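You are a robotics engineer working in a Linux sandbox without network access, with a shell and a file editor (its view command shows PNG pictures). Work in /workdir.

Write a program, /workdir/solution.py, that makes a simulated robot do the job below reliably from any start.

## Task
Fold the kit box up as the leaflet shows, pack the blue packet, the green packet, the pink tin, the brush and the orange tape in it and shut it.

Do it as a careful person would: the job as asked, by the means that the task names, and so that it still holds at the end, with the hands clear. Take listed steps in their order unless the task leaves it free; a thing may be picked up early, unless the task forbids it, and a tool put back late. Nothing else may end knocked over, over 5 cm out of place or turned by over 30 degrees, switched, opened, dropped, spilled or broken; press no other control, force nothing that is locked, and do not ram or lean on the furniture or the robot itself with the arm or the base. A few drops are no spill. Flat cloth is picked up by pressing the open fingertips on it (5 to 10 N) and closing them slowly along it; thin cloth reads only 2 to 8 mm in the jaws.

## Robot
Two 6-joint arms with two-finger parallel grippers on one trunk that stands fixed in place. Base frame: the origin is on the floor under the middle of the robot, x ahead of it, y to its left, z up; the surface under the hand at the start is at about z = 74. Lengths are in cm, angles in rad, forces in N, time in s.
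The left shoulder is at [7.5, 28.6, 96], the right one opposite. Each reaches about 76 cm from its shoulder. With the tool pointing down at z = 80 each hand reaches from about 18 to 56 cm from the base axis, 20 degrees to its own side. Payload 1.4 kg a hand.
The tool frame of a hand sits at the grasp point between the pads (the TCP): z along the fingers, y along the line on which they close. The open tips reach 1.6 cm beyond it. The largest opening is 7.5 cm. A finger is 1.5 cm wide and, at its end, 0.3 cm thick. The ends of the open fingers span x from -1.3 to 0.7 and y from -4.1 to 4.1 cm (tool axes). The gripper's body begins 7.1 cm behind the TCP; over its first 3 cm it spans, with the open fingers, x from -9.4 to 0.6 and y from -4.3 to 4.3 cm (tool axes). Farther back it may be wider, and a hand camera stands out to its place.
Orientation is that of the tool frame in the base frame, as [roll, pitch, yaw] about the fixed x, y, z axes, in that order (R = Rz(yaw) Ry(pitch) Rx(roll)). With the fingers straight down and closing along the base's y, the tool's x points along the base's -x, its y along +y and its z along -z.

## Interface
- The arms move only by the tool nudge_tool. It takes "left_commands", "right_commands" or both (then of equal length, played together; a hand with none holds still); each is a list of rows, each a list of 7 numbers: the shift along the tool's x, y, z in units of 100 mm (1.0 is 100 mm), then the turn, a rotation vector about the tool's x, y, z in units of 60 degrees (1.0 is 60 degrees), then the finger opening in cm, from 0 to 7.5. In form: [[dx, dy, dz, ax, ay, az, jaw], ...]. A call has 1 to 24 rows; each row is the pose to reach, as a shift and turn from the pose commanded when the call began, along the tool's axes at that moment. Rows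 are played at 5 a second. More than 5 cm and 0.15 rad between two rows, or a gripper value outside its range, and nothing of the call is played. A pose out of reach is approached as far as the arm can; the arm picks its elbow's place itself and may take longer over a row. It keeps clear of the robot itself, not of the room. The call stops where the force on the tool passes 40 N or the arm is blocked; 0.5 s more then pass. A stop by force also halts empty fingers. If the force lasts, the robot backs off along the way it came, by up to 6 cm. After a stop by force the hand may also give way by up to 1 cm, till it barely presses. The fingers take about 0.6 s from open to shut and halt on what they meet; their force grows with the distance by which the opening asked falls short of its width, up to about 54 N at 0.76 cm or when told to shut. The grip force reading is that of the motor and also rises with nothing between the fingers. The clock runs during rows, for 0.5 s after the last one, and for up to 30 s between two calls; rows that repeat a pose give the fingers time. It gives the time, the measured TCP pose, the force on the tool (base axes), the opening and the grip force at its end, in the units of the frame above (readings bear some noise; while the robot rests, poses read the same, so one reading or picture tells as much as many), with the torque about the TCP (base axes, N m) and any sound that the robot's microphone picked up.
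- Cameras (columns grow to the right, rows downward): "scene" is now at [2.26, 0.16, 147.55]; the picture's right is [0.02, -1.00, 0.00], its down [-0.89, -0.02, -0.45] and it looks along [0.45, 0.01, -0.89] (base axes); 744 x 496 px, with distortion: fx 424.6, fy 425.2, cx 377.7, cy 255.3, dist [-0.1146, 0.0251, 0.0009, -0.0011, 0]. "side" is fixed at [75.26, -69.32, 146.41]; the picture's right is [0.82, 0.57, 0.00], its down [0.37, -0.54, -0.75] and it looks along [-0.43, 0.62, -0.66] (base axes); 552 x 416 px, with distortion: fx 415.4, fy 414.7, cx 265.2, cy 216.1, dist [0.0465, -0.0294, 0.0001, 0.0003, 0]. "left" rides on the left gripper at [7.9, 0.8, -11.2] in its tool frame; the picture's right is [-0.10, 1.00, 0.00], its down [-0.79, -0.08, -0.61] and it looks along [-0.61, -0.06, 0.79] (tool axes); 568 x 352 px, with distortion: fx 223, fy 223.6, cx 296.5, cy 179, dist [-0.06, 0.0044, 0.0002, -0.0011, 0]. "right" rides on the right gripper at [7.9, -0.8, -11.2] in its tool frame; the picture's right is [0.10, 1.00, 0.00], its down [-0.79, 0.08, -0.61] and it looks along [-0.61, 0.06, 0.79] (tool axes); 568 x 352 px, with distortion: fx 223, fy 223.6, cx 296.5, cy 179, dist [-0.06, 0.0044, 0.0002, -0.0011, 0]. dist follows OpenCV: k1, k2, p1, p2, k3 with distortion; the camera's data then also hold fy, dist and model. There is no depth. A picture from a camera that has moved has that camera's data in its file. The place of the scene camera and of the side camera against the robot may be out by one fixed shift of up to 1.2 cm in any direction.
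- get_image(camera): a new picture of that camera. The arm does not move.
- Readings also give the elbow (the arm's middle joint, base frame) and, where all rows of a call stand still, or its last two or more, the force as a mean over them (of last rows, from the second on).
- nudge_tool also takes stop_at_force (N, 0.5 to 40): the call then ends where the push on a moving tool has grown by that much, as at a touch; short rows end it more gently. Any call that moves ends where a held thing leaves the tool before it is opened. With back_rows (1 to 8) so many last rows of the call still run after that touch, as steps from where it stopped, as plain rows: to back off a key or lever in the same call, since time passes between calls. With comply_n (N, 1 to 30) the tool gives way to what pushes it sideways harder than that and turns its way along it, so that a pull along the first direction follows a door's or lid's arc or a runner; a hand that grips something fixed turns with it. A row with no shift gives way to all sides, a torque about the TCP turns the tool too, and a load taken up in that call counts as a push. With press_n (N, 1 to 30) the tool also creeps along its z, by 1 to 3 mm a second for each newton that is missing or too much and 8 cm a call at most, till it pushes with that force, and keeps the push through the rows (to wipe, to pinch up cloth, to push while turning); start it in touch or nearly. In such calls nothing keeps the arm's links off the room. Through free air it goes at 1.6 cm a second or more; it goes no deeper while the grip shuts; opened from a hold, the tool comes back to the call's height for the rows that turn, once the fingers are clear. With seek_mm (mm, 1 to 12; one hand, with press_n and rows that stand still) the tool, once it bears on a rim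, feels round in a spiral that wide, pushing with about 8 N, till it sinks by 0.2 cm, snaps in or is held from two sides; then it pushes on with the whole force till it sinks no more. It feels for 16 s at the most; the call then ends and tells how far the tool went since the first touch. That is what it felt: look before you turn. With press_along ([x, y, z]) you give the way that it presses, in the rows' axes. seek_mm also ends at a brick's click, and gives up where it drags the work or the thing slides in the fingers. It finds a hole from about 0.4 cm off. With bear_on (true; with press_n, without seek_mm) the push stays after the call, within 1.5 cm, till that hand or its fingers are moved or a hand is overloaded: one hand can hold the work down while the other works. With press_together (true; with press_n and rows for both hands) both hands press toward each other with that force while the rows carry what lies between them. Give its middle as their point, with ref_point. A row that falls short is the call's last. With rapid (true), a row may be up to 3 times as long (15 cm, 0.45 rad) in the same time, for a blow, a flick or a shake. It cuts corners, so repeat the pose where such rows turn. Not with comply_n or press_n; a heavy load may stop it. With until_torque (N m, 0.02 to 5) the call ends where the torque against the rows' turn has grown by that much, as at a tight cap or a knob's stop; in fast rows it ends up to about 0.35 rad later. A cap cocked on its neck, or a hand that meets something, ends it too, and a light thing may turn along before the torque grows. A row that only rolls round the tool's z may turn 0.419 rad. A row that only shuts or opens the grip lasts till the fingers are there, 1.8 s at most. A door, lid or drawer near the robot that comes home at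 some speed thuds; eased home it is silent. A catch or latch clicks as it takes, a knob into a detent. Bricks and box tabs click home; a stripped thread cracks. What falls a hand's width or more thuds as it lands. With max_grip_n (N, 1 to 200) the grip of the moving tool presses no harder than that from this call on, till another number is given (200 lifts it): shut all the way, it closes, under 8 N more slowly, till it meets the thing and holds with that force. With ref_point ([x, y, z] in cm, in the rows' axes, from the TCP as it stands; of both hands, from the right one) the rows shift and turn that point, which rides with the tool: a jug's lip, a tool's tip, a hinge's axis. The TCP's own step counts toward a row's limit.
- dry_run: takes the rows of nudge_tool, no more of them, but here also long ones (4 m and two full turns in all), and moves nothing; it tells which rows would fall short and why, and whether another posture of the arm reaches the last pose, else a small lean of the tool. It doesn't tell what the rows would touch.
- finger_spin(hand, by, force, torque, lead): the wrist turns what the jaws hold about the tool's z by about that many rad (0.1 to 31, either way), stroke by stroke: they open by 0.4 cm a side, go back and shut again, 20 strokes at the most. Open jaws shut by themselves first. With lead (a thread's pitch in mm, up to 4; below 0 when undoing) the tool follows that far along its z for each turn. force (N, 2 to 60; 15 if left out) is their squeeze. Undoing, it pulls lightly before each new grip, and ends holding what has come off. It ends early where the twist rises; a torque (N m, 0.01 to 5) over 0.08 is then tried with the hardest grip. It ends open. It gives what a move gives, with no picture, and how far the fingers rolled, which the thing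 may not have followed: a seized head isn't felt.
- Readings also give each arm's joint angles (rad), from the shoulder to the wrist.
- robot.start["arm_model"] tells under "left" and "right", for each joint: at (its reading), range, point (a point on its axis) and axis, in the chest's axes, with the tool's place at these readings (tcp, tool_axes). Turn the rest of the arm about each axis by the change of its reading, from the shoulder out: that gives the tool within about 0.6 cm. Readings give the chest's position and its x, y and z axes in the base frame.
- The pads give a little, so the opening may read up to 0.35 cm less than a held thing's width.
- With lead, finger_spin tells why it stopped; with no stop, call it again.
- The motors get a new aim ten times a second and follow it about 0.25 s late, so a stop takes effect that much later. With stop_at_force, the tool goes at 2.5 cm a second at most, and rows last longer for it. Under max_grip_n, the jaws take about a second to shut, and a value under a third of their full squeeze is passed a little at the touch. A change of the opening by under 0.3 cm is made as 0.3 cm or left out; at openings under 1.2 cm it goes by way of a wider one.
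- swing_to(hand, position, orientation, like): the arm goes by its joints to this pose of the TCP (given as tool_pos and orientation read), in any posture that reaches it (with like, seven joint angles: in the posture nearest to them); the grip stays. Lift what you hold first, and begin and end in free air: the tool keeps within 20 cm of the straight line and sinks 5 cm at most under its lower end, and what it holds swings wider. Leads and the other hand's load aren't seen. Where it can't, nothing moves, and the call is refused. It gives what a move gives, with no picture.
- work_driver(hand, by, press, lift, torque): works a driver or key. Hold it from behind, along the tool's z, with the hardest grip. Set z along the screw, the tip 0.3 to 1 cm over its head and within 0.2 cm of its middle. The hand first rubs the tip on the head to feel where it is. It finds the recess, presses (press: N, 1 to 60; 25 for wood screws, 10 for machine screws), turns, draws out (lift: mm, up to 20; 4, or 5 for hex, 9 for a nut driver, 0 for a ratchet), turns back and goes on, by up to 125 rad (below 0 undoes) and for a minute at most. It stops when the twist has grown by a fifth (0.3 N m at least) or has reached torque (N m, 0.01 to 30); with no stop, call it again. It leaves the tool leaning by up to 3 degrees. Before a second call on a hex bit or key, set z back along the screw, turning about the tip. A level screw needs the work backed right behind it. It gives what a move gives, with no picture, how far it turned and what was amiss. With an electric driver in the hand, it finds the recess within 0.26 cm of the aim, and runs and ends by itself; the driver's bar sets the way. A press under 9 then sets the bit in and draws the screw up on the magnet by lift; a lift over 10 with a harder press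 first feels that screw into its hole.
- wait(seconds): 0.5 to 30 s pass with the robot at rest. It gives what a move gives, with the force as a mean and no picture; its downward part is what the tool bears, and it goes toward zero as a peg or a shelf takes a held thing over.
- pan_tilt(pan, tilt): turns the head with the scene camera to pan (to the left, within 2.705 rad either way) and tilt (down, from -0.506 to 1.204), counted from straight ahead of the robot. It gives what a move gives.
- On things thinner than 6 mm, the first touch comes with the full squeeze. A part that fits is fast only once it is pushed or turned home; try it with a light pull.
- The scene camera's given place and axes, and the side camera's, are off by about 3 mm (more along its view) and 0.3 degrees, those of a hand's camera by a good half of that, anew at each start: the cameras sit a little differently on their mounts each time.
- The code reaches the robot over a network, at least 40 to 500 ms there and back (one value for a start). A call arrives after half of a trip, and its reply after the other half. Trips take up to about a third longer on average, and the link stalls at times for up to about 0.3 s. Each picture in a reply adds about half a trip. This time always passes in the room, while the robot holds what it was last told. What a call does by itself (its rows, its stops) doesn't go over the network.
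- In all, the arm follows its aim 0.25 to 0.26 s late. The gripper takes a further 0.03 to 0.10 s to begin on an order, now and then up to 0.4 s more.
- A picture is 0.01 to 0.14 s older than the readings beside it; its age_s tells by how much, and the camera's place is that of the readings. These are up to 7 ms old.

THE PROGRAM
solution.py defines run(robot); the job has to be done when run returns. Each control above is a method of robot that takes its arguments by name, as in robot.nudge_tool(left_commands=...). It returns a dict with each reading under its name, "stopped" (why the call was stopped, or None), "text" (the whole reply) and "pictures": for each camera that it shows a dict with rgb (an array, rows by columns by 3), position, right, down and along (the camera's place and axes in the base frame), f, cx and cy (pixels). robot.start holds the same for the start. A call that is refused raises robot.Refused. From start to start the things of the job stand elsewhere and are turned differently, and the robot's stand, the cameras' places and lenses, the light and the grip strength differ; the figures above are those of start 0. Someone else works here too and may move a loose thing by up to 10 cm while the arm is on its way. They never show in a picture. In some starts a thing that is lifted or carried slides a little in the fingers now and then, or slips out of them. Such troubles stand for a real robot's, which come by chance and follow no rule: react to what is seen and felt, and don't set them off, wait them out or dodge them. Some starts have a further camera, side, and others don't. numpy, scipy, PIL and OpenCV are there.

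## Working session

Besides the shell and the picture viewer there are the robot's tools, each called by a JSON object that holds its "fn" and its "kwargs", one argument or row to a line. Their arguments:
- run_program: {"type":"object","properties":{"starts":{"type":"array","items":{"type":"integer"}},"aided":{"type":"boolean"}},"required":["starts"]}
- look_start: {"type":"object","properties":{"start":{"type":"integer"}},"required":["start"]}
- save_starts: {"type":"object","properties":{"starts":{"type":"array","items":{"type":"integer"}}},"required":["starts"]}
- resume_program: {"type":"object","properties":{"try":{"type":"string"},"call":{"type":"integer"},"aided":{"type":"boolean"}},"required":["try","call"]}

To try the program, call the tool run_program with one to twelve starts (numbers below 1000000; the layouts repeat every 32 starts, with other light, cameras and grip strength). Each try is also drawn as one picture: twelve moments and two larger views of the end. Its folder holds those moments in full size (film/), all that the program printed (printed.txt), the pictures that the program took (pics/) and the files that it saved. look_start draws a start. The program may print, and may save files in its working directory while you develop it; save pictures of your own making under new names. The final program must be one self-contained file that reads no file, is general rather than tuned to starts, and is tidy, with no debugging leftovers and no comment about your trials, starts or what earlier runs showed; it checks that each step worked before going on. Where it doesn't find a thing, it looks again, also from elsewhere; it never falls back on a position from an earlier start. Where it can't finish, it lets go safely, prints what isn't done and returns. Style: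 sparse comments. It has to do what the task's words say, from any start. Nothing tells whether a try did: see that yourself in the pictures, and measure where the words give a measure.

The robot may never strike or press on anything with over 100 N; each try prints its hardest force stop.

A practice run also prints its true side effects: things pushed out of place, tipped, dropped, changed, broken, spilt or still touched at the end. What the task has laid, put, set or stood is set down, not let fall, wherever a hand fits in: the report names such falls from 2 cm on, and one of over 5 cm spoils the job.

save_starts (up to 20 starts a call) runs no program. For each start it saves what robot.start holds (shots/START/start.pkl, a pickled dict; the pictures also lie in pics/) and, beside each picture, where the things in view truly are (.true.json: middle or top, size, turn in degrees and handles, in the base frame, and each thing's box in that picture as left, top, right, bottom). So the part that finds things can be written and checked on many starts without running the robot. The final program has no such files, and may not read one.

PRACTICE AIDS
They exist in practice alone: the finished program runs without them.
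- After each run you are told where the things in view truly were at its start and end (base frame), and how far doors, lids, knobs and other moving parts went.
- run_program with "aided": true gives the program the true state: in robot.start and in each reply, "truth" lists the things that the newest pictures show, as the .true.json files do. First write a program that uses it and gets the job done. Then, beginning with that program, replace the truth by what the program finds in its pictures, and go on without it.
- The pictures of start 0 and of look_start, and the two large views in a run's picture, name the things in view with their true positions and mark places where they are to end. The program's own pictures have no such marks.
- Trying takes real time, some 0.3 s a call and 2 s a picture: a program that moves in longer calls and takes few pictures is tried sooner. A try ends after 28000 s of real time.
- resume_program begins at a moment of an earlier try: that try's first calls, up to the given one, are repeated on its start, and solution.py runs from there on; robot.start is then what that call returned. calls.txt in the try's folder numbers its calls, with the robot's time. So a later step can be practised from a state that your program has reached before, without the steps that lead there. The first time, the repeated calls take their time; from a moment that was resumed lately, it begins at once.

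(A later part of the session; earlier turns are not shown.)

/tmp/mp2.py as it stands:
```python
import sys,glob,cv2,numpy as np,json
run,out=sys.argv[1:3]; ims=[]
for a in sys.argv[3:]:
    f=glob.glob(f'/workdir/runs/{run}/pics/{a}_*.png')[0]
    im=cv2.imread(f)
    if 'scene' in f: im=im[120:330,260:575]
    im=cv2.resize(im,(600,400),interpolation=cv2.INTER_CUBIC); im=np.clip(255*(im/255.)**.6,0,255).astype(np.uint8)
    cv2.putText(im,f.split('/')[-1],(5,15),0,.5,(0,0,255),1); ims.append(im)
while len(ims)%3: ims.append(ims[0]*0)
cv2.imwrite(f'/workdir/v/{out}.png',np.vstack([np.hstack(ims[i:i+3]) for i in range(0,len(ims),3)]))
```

View /workdir/v/a.png

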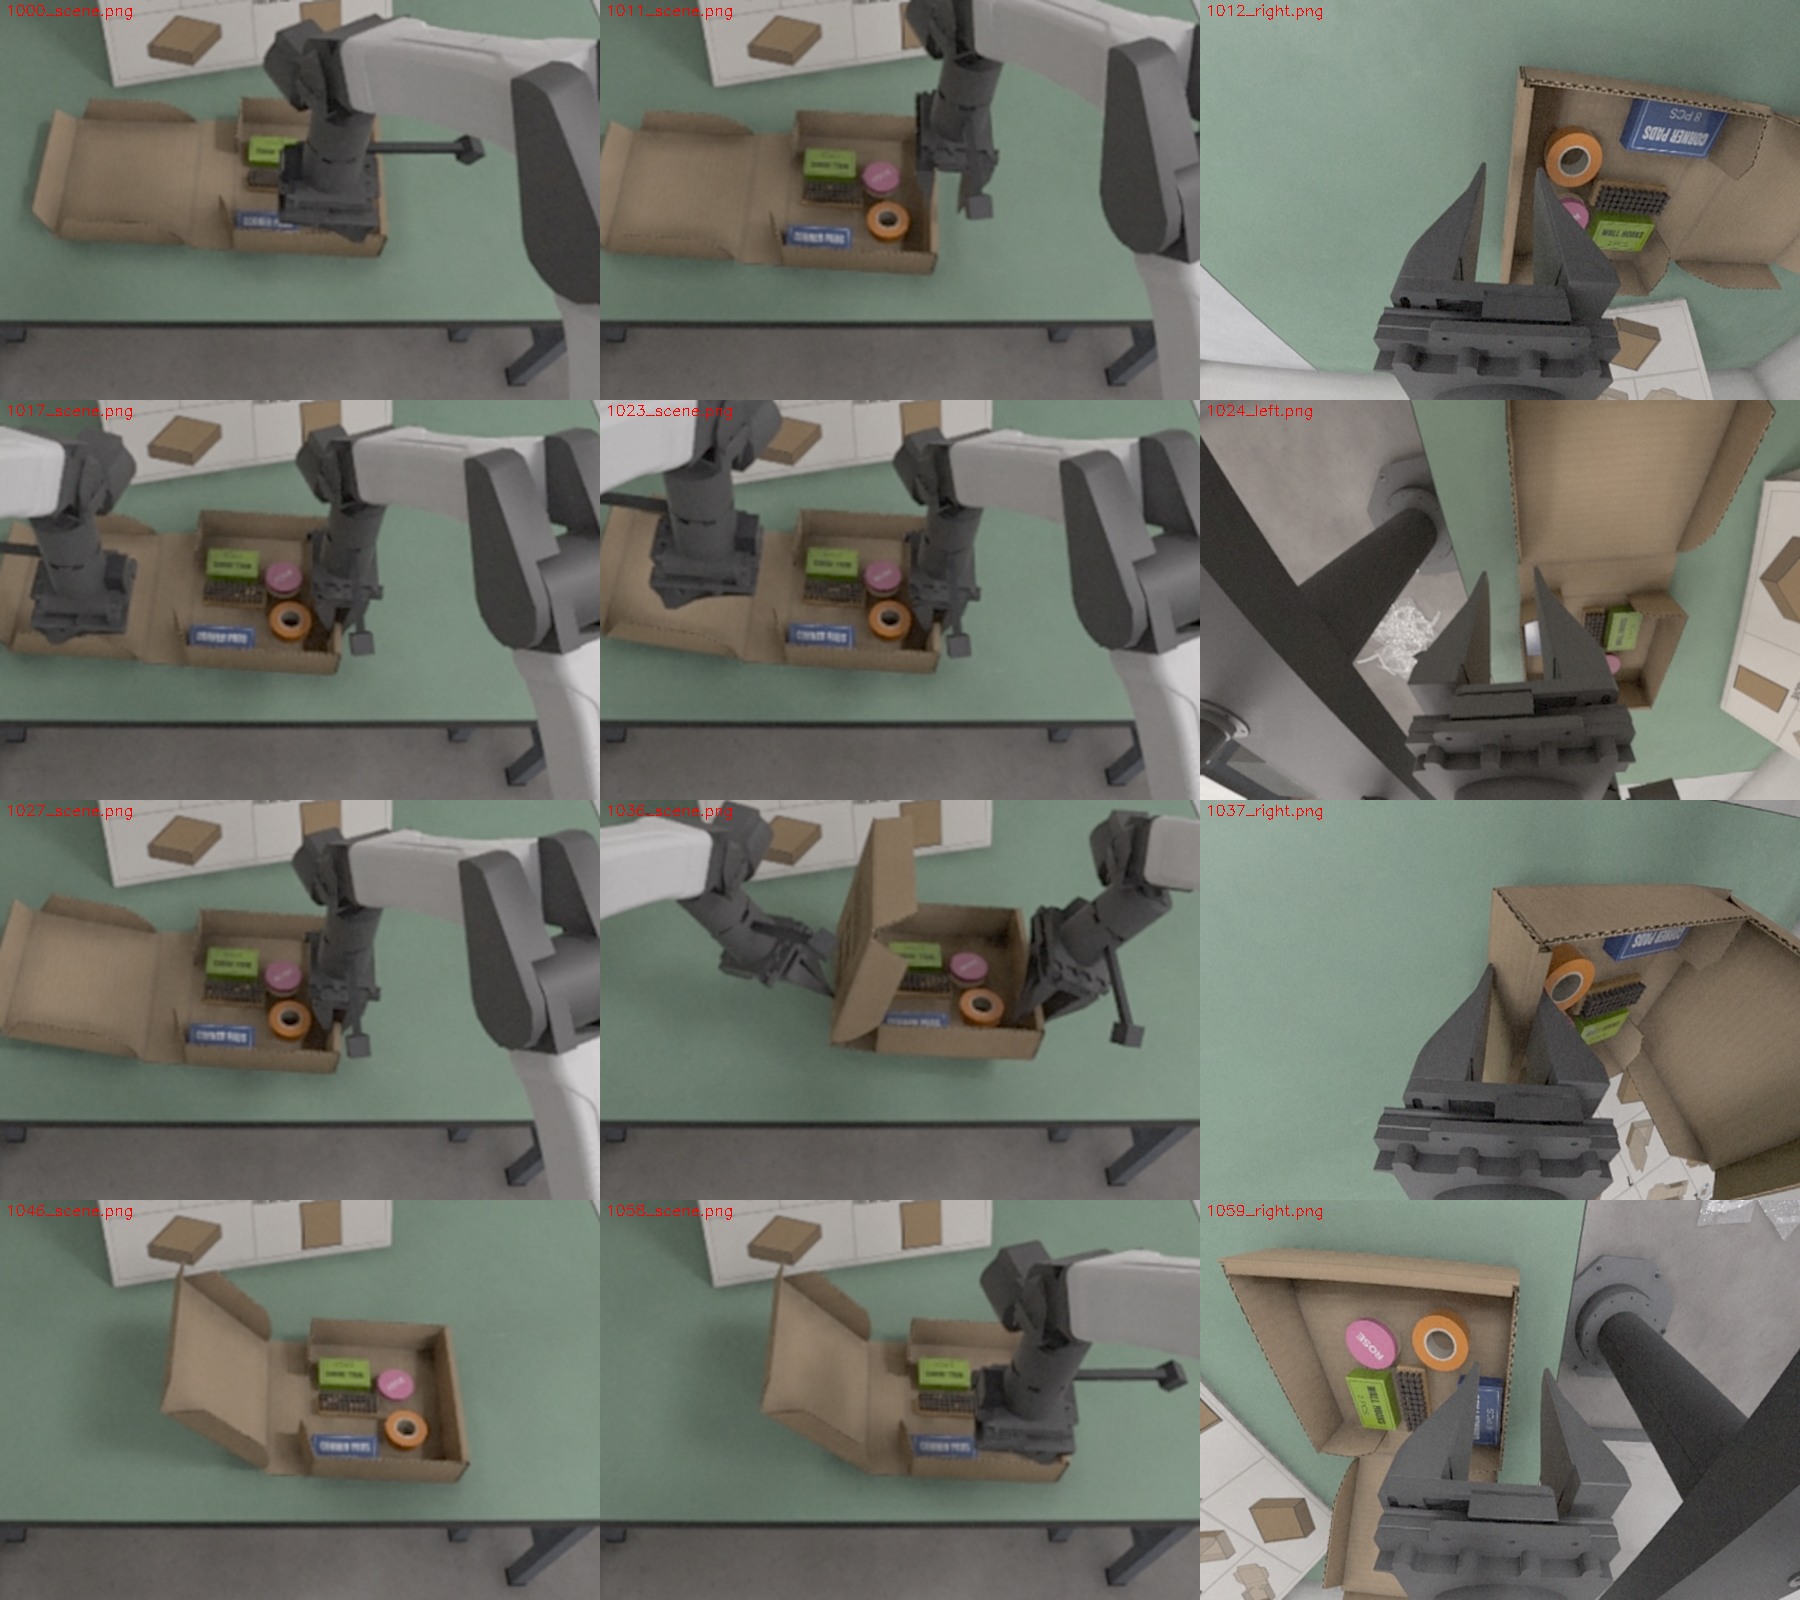

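View /workdir/v/b.png

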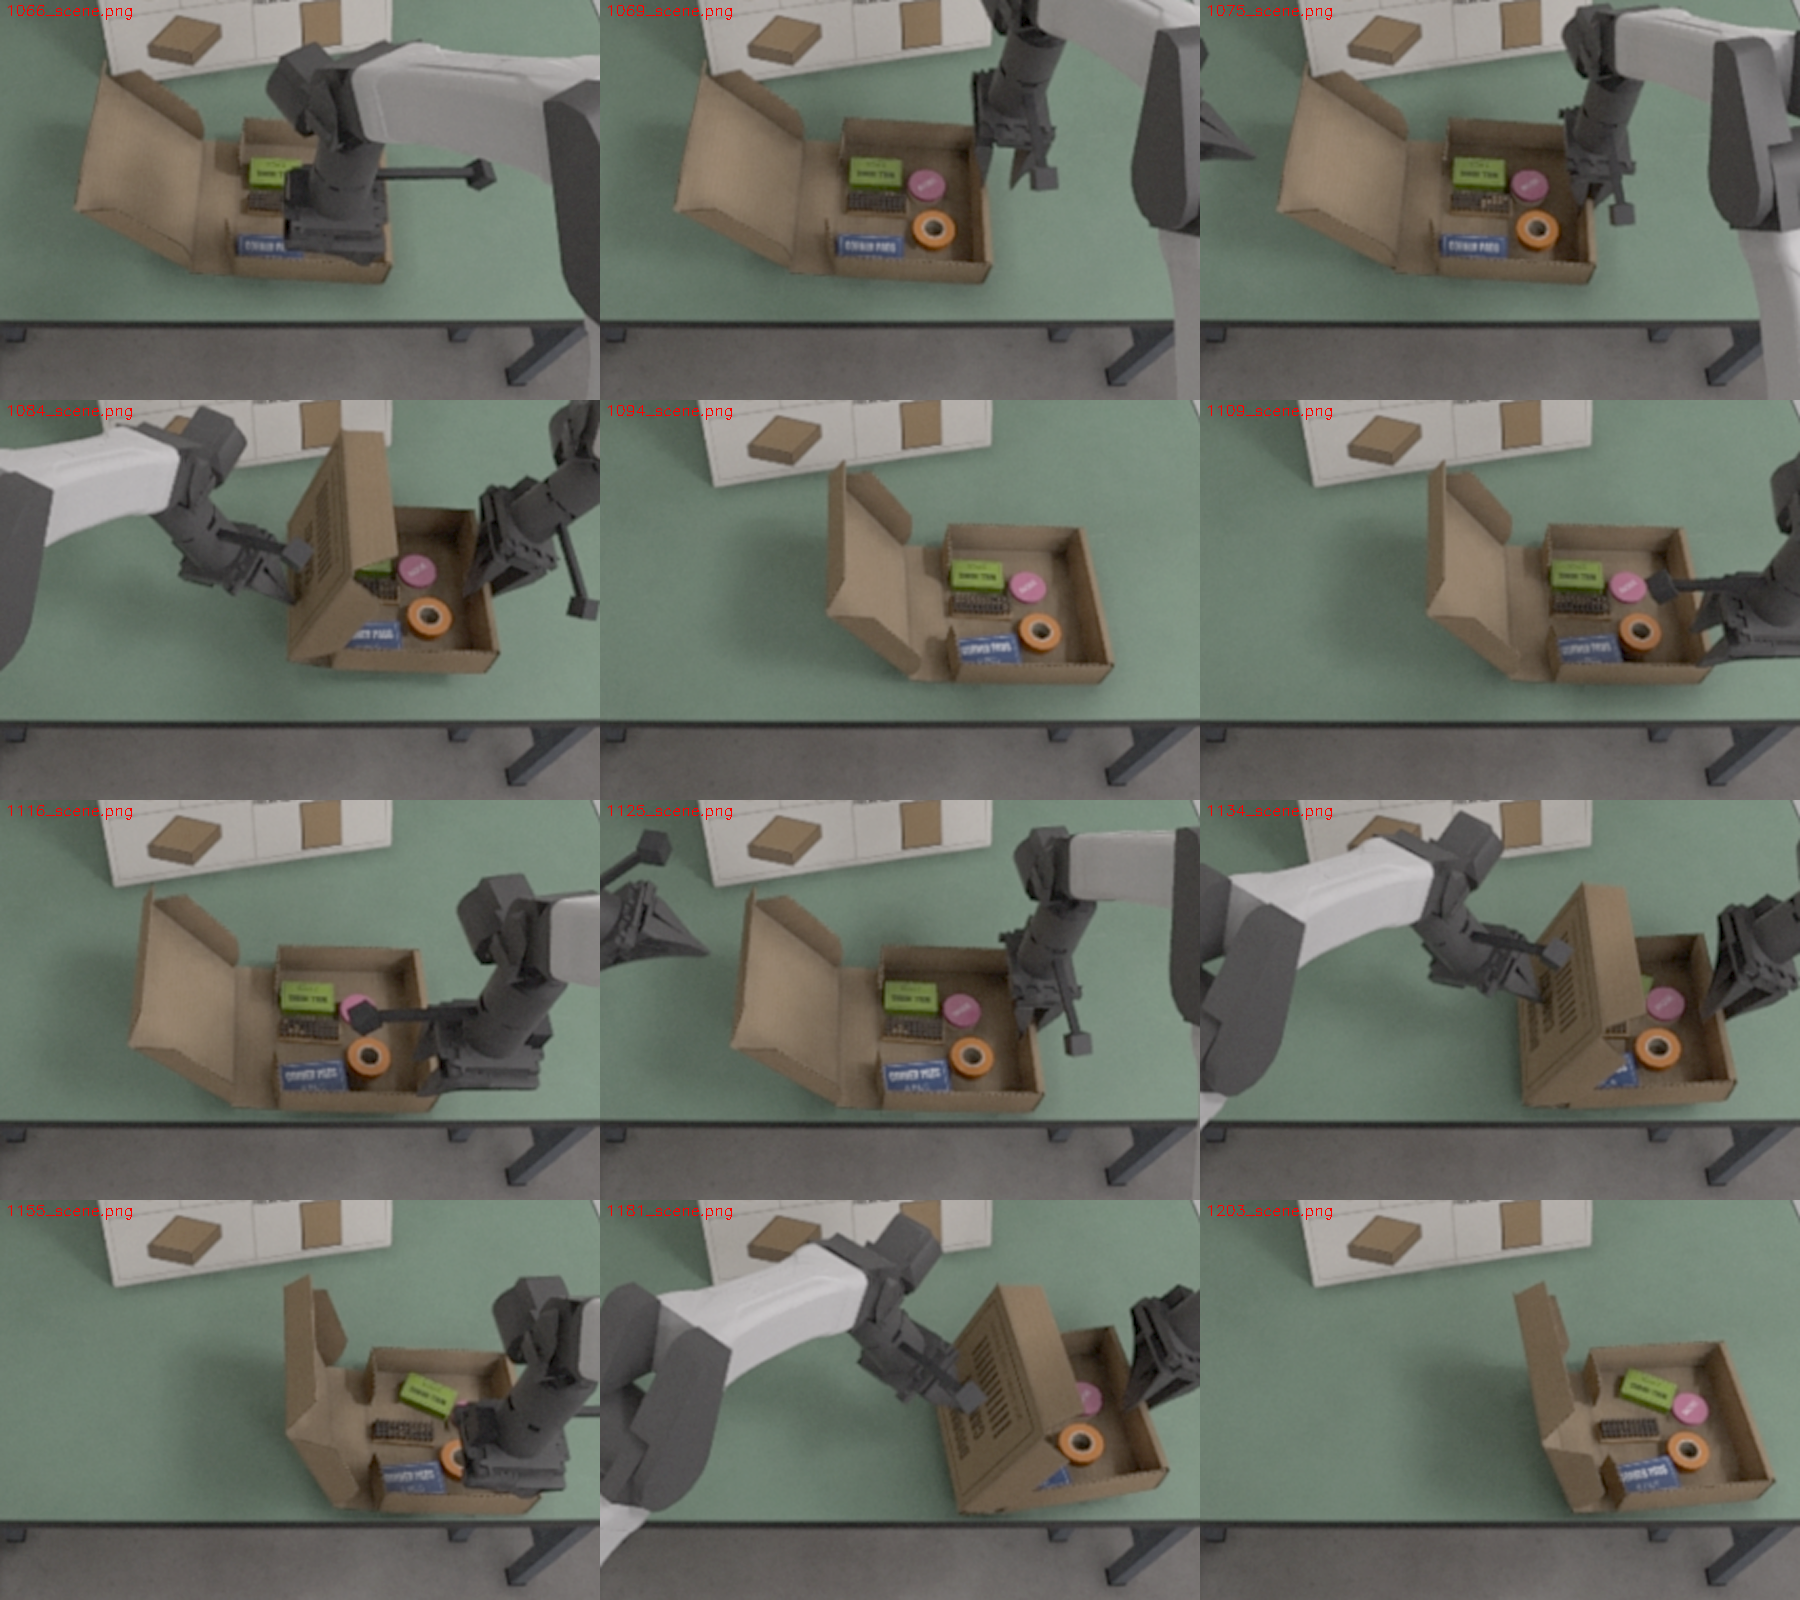

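```bash
cd /workdir; ls runs/146_start189/pics | grep png | sort -n | awk -F_ '$1>470 && $1<800' | tr '\n' ' '; cat /tmp/full.py; cat /tmp/t9.py; cat src/d_box.py | head -60
```

```text
477_scene.png 478_left.png 481_scene.png 482_right.png 489_scene.png 490_right.png 493_scene.png 494_left.png 503_scene.png 504_left.png 506_scene.png 507_left.png 516_scene.png 517_left.png 519_scene.png 520_left.png 531_scene.png 532_left.png 534_scene.png 535_left.png 547_scene.png 549_scene.png 550_left.png 562_scene.png 563_left.png 566_scene.png 567_right.png 574_scene.png 575_right.png 577_scene.png 578_right.png 581_scene.png 582_left.png 586_scene.png 587_left.png 591_scene.png 592_right.png 599_scene.png 600_right.png 602_scene.png 603_right.png 606_scene.png 607_left.png 611_scene.png 612_left.png 616_scene.png 617_right.png 623_scene.png 624_right.png 628_scene.png 629_right.png 632_scene.png 633_left.png 637_scene.png 639_scene.png 640_right.png 649_scene.png 651_scene.png 652_right.png 657_scene.png 658_right.png 662_scene.png 663_right.png 665_scene.png 666_right.png 674_scene.png 677_scene.png 678_left.png 684_scene.png 687_scene.png 688_right.png 694_scene.png 697_scene.png 698_right.png 704_scene.png 705_scene.png 707_scene.png 708_right.png 714_scene.png 715_right.png 717_scene.png 718_right.png 723_scene.png 724_right.png 728_scene.png 729_right.png 731_scene.png 732_right.png 737_scene.png 739_scene.png 740_right.png 746_scene.png 747_right.png 751_scene.png 752_right.png 755_scene.png 756_left.png 762_scene.png 763_left.png 767_scene.png 768_left.png 771_scene.png 772_left.png 778_scene.png 779_left.png 783_scene.png 784_left.png 789_scene.png 790_right.png 795_scene.png 796_right.png import sys,time,pickle; sys.path.insert(0,'/workdir'); sys.path.insert(0,'/tmp')
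_t=open('/tmp/ev.py').read().replace("'a_base b_reach c_arm d_box d_view d_room e_rig f_eyes'","'a_base b_reach c_arm d_box d_view d_room e_rig f_eyes g_strokes h_fold i_pack j_shut'").replace('job=Eyes(','job=Job(')
exec(_t)
def state(run,n,s=27):
    D=look(run,n); job=Job(Fake(cam.start(s))); job.box=Box(D['fit'][0]); job.box.angle=dict(D['fit'][1]); job.room.__dict__.update(D['room']); job.room.items=dict(D['items']); job.room.stowed={n:vec(*SLOTS[n],0) for n in job.room.stowed}; job.error,job.spread=D['error'],D['spread']
    for h in HANDS: job.arms[h].__dict__.update(D['arms'][h])
    job.log=lambda *a: None
    return job,D
exec(open('/tmp/full.py').read())
np.set_printoptions(precision=2,suppress=True)
class Stop(Exception): pass
for dx,dy in ((0,0),(1,0),(2,1),(3,-1),(-1,0)):
    job,D=state('133_start74',80); job.box.pose=job.box.pose+(dx,dy,0); job.room.leaflet=job.room.leaflet-vec(1.6,0,0)
    cnt=[0]; S=job.sliding
    def sl(g): cnt[0]+=1; job.g=g; return S(g)
    job.sliding=sl
    def ap(make,skip,plan): print(dx,dy,'tried',cnt[0],'margin %.1f'%plan.margin,job.box.pose,job.g); raise Stop
    job.approach=ap; job.release=lambda:None
    t=time.time()
    try: job.suit(*folding_strokes(job.box,'side-')); print('no slide')
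    except Stop: pass
    print('%.1fs'%(time.time()-t))

# ---------------------------------------------------------------- the box

# Box frame: u across, v from the front wall toward the lid, z up from the table.
CARD = .3


def sprung(angle):
    """Where a crease comes to rest after it was folded so far."""
    return .6 * (angle - 20)


def both_sides(half):
    return half + [(-u, v) for u, v in half[::-1]]


def panel_table():
    """name: parent, middle of the crease, outward direction, outline; all as the blank lies flat."""
    table = {
        'base': (None, (0, 0), (0, 1), both_sides([(10.15, -9.15), (10.15, 9.15)])),
        'front': ('base', (0, -9.15), (0, -1), both_sides([(10.2, -14.2), (10.2, -9.15)])),
        'top': ('front', (0, -14.2), (0, -1), both_sides([(9.85, -14.9), (9.85, -14.2)])),
        'inner': ('top', (0, -14.9), (0, -1), both_sides([(9.55, -19.82), (9.85, -14.9)])),
        'back': ('base', (0, 9.15), (0, 1), both_sides([(10.2, 9.15), (10.2, 14.2)])),
        'lid': ('back', (0, 14.2), (0, 1), both_sides([(9.7, 14.2), (9.7, 31.55)])),
        'flap': ('lid', (0, 31.55), (0, 1), both_sides([(9.4, 31.55), (8.15, 35.92)]))}
    ear = [(10.5, 8.8), (15.05, 8.8), (15.05, 12.8), (13.9, 14.7), (10.5, 14.7)]
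    wing = [(9.7, 15.), (11.6, 16.05), (13.1, 18.), (14.05, 19.6), (14.05, 29.5), (9.7, 31.05)]
    for s, tag in ((1, '+'), (-1, '-')):
        def mirrored(points, t=1):
            return [(s * u, t * v) for u, v in points][::s * t]
        table['side' + tag] = 'base', (10.15 * s, 0), (s, 0), mirrored([(10.15, -8.8), (15.2, -8.8), (15.2, 8.8), (10.15, 8.8)])
        table['front ear' + tag] = 'side' + tag, (12.8 * s, -8.8), (0, -1), mirrored(ear, -1)
        table['back ear' + tag] = 'side' + tag, (12.8 * s, 8.8), (0, 1), mirrored(ear)
        table['wing' + tag] = 'lid', (9.7 * s, 24.5), (s, 0), mirrored(wing)
    return table


class Panel:
    def __init__(self, parent, crease, out, outline):
        self.parent, self.crease, self.out = parent, vec(*crease, CARD / 2), vec(*out, 0)
        self.axis = cross(self.out, EZ)
        self.corners = np.array([(u, v, CARD / 2) for u, v in outline])
        self.length = ((self.corners - self.crease) @ self.out).max()
        self.rim = np.vstack([np.linspace(a, b, int(norm(b - a) / 1.2) + 1, endpoint=False)
                              for a, b in zip(self.corners, np.roll(self.corners, -1, 0))])


PANELS = {name: Panel(*row) for name, row in panel_table().items()}


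def panel_frames(angle):
    """For each panel the motion (R, t) that takes it from lying flat to its place in the box frame."""
    frames = {'base': (np.eye(3), np.zeros(3))}
    for name, panel in PANELS.items():
        if panel.parent:
            Q, (R, t) = rotv(along(angle[name] * DEG, panel.axis)), frames[panel.parent]
            frames[name] = R @ Q, t + turned(R, panel.crease - Q @ panel.crease)
    return frames
```

```bash
cd /workdir; python3 /tmp/mp2.py 146_start189 a 611 616 617 624 629 632 637 640 649 652 657 658; python3 /tmp/mp2.py 146_start189 b 663 666 674 684 688 694 698 704 708 715 718 724
```

```text
(no output)
```

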